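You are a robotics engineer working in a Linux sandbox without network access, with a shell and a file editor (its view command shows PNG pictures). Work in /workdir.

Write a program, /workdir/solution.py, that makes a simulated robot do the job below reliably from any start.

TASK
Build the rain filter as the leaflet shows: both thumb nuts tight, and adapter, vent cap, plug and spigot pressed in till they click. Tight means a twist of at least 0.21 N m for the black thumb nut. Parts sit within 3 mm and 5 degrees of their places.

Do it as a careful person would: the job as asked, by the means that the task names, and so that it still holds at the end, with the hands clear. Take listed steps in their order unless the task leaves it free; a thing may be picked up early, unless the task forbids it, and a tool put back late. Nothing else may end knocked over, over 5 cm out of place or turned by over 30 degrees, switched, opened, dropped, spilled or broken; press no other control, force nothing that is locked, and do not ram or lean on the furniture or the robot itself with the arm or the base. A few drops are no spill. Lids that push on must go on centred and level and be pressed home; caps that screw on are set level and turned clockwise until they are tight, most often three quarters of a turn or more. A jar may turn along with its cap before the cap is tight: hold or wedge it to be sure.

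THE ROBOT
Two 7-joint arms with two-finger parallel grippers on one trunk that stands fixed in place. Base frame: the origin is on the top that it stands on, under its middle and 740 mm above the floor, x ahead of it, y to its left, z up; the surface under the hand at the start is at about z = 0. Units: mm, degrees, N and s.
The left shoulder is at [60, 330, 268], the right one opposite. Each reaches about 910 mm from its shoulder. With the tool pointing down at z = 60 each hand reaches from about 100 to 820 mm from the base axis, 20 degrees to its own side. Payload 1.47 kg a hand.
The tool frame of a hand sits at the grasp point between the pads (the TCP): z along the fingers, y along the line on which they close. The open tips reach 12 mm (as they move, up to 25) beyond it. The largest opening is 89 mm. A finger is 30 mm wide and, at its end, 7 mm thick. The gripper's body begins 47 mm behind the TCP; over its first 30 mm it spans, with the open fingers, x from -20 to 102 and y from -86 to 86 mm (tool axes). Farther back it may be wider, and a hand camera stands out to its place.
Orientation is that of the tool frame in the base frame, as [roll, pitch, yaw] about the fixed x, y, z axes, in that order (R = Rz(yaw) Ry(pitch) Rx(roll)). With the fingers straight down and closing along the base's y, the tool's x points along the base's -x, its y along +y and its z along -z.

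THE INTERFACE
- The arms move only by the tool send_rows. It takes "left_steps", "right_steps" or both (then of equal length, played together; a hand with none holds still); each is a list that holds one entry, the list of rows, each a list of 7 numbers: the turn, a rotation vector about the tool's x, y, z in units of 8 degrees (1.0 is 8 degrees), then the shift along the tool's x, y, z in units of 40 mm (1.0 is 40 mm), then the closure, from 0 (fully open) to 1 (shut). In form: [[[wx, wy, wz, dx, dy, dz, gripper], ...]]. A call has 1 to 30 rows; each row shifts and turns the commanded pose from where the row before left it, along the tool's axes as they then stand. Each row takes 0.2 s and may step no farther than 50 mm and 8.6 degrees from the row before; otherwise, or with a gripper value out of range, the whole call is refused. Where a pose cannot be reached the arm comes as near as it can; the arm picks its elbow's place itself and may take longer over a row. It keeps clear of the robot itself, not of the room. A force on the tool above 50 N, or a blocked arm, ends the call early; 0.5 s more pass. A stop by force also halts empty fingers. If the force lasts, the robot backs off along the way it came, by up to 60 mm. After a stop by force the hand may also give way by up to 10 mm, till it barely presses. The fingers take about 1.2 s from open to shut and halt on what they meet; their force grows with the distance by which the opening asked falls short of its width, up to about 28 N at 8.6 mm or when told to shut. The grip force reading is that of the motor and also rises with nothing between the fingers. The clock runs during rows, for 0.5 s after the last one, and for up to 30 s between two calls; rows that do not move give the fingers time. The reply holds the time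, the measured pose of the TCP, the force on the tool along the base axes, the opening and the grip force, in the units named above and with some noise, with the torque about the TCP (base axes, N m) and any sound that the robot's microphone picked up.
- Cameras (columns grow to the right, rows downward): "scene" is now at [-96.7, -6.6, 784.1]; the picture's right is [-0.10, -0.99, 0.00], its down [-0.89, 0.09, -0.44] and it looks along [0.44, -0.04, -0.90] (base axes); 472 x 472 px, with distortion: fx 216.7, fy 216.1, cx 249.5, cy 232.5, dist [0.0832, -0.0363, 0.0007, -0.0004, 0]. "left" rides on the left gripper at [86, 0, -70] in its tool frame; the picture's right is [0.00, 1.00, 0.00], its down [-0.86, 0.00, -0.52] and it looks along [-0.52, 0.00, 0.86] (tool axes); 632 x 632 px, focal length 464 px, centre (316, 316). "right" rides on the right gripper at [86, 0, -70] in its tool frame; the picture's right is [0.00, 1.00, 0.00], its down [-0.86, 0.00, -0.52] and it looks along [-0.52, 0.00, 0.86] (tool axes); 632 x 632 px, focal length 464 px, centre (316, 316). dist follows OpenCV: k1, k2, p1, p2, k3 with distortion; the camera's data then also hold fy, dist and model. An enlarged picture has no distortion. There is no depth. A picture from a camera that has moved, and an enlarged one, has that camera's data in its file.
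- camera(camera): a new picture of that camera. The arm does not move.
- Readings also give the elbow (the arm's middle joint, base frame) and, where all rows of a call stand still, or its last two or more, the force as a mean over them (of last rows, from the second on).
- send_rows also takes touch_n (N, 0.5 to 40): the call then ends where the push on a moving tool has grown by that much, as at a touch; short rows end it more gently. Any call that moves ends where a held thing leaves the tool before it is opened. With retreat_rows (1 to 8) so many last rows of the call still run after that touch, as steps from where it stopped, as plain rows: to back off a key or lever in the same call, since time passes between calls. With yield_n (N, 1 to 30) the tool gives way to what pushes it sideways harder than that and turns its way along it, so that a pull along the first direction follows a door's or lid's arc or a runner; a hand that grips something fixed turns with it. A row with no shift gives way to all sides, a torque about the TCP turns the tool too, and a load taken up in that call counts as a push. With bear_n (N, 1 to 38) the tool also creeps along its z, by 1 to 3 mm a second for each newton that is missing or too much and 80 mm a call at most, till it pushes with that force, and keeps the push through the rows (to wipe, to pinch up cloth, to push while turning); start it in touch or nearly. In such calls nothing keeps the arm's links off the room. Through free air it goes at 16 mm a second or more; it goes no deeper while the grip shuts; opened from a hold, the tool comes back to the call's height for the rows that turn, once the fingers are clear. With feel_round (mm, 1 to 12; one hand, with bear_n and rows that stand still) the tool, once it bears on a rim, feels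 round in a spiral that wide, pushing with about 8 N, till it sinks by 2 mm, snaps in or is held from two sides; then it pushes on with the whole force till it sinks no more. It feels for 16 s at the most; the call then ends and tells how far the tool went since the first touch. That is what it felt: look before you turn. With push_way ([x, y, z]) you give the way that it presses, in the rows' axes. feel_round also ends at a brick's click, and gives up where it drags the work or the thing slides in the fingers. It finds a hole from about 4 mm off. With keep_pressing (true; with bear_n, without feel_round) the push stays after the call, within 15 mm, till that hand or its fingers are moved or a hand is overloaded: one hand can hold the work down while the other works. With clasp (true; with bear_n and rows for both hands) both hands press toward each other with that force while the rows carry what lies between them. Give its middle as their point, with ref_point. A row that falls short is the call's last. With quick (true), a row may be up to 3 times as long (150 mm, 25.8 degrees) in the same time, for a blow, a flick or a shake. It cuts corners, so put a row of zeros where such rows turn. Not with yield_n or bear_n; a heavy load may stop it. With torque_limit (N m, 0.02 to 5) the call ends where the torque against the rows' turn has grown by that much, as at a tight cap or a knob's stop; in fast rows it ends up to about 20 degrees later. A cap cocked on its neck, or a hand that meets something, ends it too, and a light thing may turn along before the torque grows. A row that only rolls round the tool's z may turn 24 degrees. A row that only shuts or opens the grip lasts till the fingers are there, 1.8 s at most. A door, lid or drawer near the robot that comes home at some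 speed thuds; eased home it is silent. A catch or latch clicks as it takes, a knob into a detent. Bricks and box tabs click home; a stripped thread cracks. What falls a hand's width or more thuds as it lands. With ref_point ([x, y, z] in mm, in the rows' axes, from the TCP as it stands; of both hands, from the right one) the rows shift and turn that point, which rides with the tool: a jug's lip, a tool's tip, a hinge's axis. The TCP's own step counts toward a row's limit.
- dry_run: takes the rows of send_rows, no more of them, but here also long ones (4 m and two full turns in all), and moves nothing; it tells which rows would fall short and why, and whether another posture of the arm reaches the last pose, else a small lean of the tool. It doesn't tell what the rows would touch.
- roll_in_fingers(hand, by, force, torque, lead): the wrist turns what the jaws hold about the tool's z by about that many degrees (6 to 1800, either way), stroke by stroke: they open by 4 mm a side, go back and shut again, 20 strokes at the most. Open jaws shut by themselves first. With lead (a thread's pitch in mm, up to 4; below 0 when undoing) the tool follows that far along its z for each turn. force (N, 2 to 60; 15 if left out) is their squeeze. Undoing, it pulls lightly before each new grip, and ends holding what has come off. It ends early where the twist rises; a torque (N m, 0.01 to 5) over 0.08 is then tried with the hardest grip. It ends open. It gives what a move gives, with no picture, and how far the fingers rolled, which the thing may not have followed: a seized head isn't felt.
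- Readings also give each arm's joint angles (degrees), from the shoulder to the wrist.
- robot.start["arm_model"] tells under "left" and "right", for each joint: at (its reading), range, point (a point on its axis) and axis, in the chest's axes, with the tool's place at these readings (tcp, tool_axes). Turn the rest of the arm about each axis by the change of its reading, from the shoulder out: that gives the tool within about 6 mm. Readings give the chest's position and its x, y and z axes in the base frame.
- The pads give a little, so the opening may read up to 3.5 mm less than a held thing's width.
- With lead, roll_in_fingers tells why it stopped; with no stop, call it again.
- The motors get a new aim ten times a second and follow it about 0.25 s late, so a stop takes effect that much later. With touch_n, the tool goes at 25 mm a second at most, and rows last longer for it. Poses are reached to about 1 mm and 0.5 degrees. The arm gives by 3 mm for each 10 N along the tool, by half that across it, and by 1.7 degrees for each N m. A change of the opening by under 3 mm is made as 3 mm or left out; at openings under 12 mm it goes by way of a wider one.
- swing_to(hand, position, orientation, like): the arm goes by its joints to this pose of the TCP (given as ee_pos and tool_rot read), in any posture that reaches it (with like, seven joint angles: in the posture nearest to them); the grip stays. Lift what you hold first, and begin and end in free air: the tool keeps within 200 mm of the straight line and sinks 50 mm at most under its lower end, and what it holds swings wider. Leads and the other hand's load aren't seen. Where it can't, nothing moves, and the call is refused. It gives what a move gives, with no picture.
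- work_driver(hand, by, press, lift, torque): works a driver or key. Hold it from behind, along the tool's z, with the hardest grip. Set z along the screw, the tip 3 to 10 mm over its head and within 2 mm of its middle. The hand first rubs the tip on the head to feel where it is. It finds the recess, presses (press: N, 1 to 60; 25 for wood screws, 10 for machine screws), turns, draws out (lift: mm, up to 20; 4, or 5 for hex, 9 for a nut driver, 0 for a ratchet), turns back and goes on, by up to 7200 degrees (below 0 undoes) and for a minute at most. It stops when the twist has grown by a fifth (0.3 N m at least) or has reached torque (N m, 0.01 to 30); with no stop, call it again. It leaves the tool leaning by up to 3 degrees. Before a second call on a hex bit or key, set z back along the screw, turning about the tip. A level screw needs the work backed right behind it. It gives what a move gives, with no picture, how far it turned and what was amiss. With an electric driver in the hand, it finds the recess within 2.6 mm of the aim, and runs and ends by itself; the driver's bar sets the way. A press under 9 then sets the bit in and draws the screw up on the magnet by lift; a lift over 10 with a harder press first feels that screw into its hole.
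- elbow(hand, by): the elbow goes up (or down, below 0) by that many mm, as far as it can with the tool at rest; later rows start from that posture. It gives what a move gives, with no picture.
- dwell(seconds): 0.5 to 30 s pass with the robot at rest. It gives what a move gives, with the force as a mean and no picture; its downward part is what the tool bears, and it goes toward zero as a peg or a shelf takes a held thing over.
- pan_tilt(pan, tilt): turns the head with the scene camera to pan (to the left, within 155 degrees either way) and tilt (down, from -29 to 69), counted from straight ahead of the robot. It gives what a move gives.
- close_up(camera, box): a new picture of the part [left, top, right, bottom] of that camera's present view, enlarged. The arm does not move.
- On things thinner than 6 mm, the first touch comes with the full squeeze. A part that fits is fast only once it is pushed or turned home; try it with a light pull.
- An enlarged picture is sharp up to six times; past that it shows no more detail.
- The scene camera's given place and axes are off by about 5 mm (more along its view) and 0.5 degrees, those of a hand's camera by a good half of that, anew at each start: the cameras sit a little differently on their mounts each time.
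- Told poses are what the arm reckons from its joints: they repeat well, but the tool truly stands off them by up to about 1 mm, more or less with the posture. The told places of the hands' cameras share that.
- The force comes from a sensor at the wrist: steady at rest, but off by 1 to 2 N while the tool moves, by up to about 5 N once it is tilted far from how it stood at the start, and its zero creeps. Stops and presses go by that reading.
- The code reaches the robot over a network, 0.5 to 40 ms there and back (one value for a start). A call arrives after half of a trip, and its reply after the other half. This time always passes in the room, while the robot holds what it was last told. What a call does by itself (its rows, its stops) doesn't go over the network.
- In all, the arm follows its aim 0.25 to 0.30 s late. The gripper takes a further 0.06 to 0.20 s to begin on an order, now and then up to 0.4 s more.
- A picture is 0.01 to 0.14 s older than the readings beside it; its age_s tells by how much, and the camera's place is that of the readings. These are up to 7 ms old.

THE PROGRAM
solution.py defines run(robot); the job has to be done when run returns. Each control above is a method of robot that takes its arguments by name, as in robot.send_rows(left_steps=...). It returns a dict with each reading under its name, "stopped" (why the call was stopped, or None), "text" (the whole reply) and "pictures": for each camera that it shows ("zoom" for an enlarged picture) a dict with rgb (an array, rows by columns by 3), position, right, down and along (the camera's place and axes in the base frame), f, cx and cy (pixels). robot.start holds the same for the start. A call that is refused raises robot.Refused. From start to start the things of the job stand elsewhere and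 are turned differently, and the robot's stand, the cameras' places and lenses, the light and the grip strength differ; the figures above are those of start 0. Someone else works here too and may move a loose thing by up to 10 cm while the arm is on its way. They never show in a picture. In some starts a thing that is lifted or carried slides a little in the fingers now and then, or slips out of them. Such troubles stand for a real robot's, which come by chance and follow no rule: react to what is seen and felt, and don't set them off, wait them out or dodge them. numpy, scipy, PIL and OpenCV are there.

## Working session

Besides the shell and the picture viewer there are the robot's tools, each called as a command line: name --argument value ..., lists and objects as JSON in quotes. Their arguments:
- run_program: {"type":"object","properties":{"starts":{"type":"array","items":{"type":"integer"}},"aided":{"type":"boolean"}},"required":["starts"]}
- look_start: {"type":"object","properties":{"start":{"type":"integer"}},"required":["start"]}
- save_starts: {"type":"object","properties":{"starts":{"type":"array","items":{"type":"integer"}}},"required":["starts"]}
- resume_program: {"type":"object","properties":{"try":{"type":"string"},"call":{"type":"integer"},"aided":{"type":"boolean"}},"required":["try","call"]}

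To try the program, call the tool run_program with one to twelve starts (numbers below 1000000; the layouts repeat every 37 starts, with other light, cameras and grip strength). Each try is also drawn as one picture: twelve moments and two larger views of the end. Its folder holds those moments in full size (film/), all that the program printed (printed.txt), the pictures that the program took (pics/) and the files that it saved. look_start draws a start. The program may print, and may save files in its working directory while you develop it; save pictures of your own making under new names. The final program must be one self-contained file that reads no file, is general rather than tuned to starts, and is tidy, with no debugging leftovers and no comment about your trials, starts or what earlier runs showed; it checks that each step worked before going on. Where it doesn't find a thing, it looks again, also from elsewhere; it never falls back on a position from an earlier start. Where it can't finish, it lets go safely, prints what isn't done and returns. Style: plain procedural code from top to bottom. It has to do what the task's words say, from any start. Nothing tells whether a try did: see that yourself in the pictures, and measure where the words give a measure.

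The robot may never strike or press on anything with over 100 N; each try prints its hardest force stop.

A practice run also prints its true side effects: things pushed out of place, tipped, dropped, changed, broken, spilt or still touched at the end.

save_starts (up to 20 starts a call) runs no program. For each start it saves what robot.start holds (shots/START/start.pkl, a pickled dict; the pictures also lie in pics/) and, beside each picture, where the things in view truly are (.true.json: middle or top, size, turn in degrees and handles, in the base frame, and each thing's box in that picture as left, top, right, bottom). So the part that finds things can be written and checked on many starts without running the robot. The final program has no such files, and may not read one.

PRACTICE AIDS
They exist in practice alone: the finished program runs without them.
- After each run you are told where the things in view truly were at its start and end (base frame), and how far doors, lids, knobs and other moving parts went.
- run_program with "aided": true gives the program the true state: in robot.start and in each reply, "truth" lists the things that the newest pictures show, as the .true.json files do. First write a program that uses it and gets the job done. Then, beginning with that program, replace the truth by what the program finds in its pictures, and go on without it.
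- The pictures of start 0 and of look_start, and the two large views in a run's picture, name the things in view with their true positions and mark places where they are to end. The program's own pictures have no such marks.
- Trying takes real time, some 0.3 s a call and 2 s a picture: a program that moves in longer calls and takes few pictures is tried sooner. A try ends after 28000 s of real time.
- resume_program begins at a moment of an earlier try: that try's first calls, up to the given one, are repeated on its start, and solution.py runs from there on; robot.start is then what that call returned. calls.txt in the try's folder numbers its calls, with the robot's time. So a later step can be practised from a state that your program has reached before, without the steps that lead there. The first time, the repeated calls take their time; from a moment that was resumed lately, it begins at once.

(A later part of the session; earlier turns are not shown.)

View /tmp/in260.png

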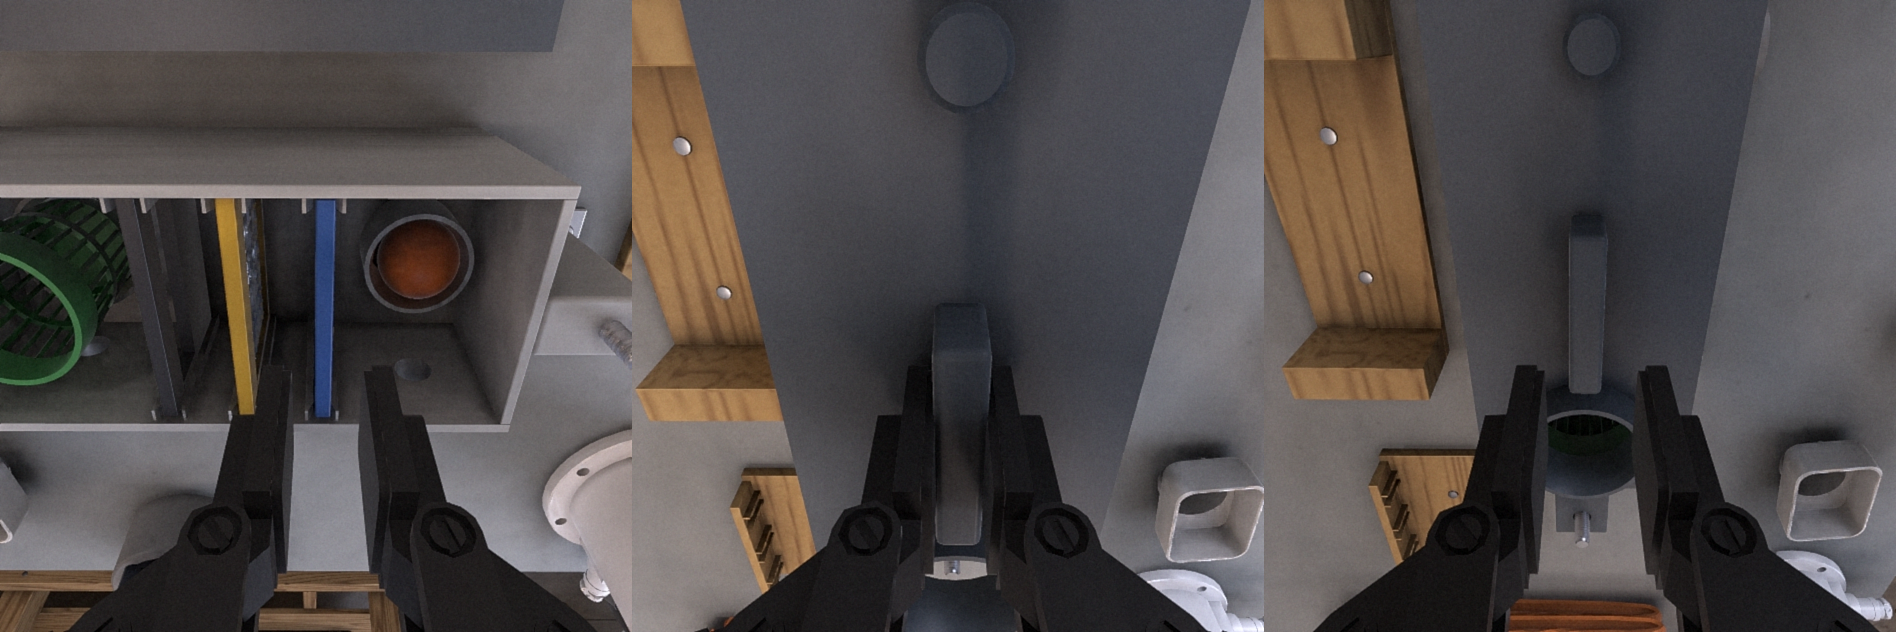

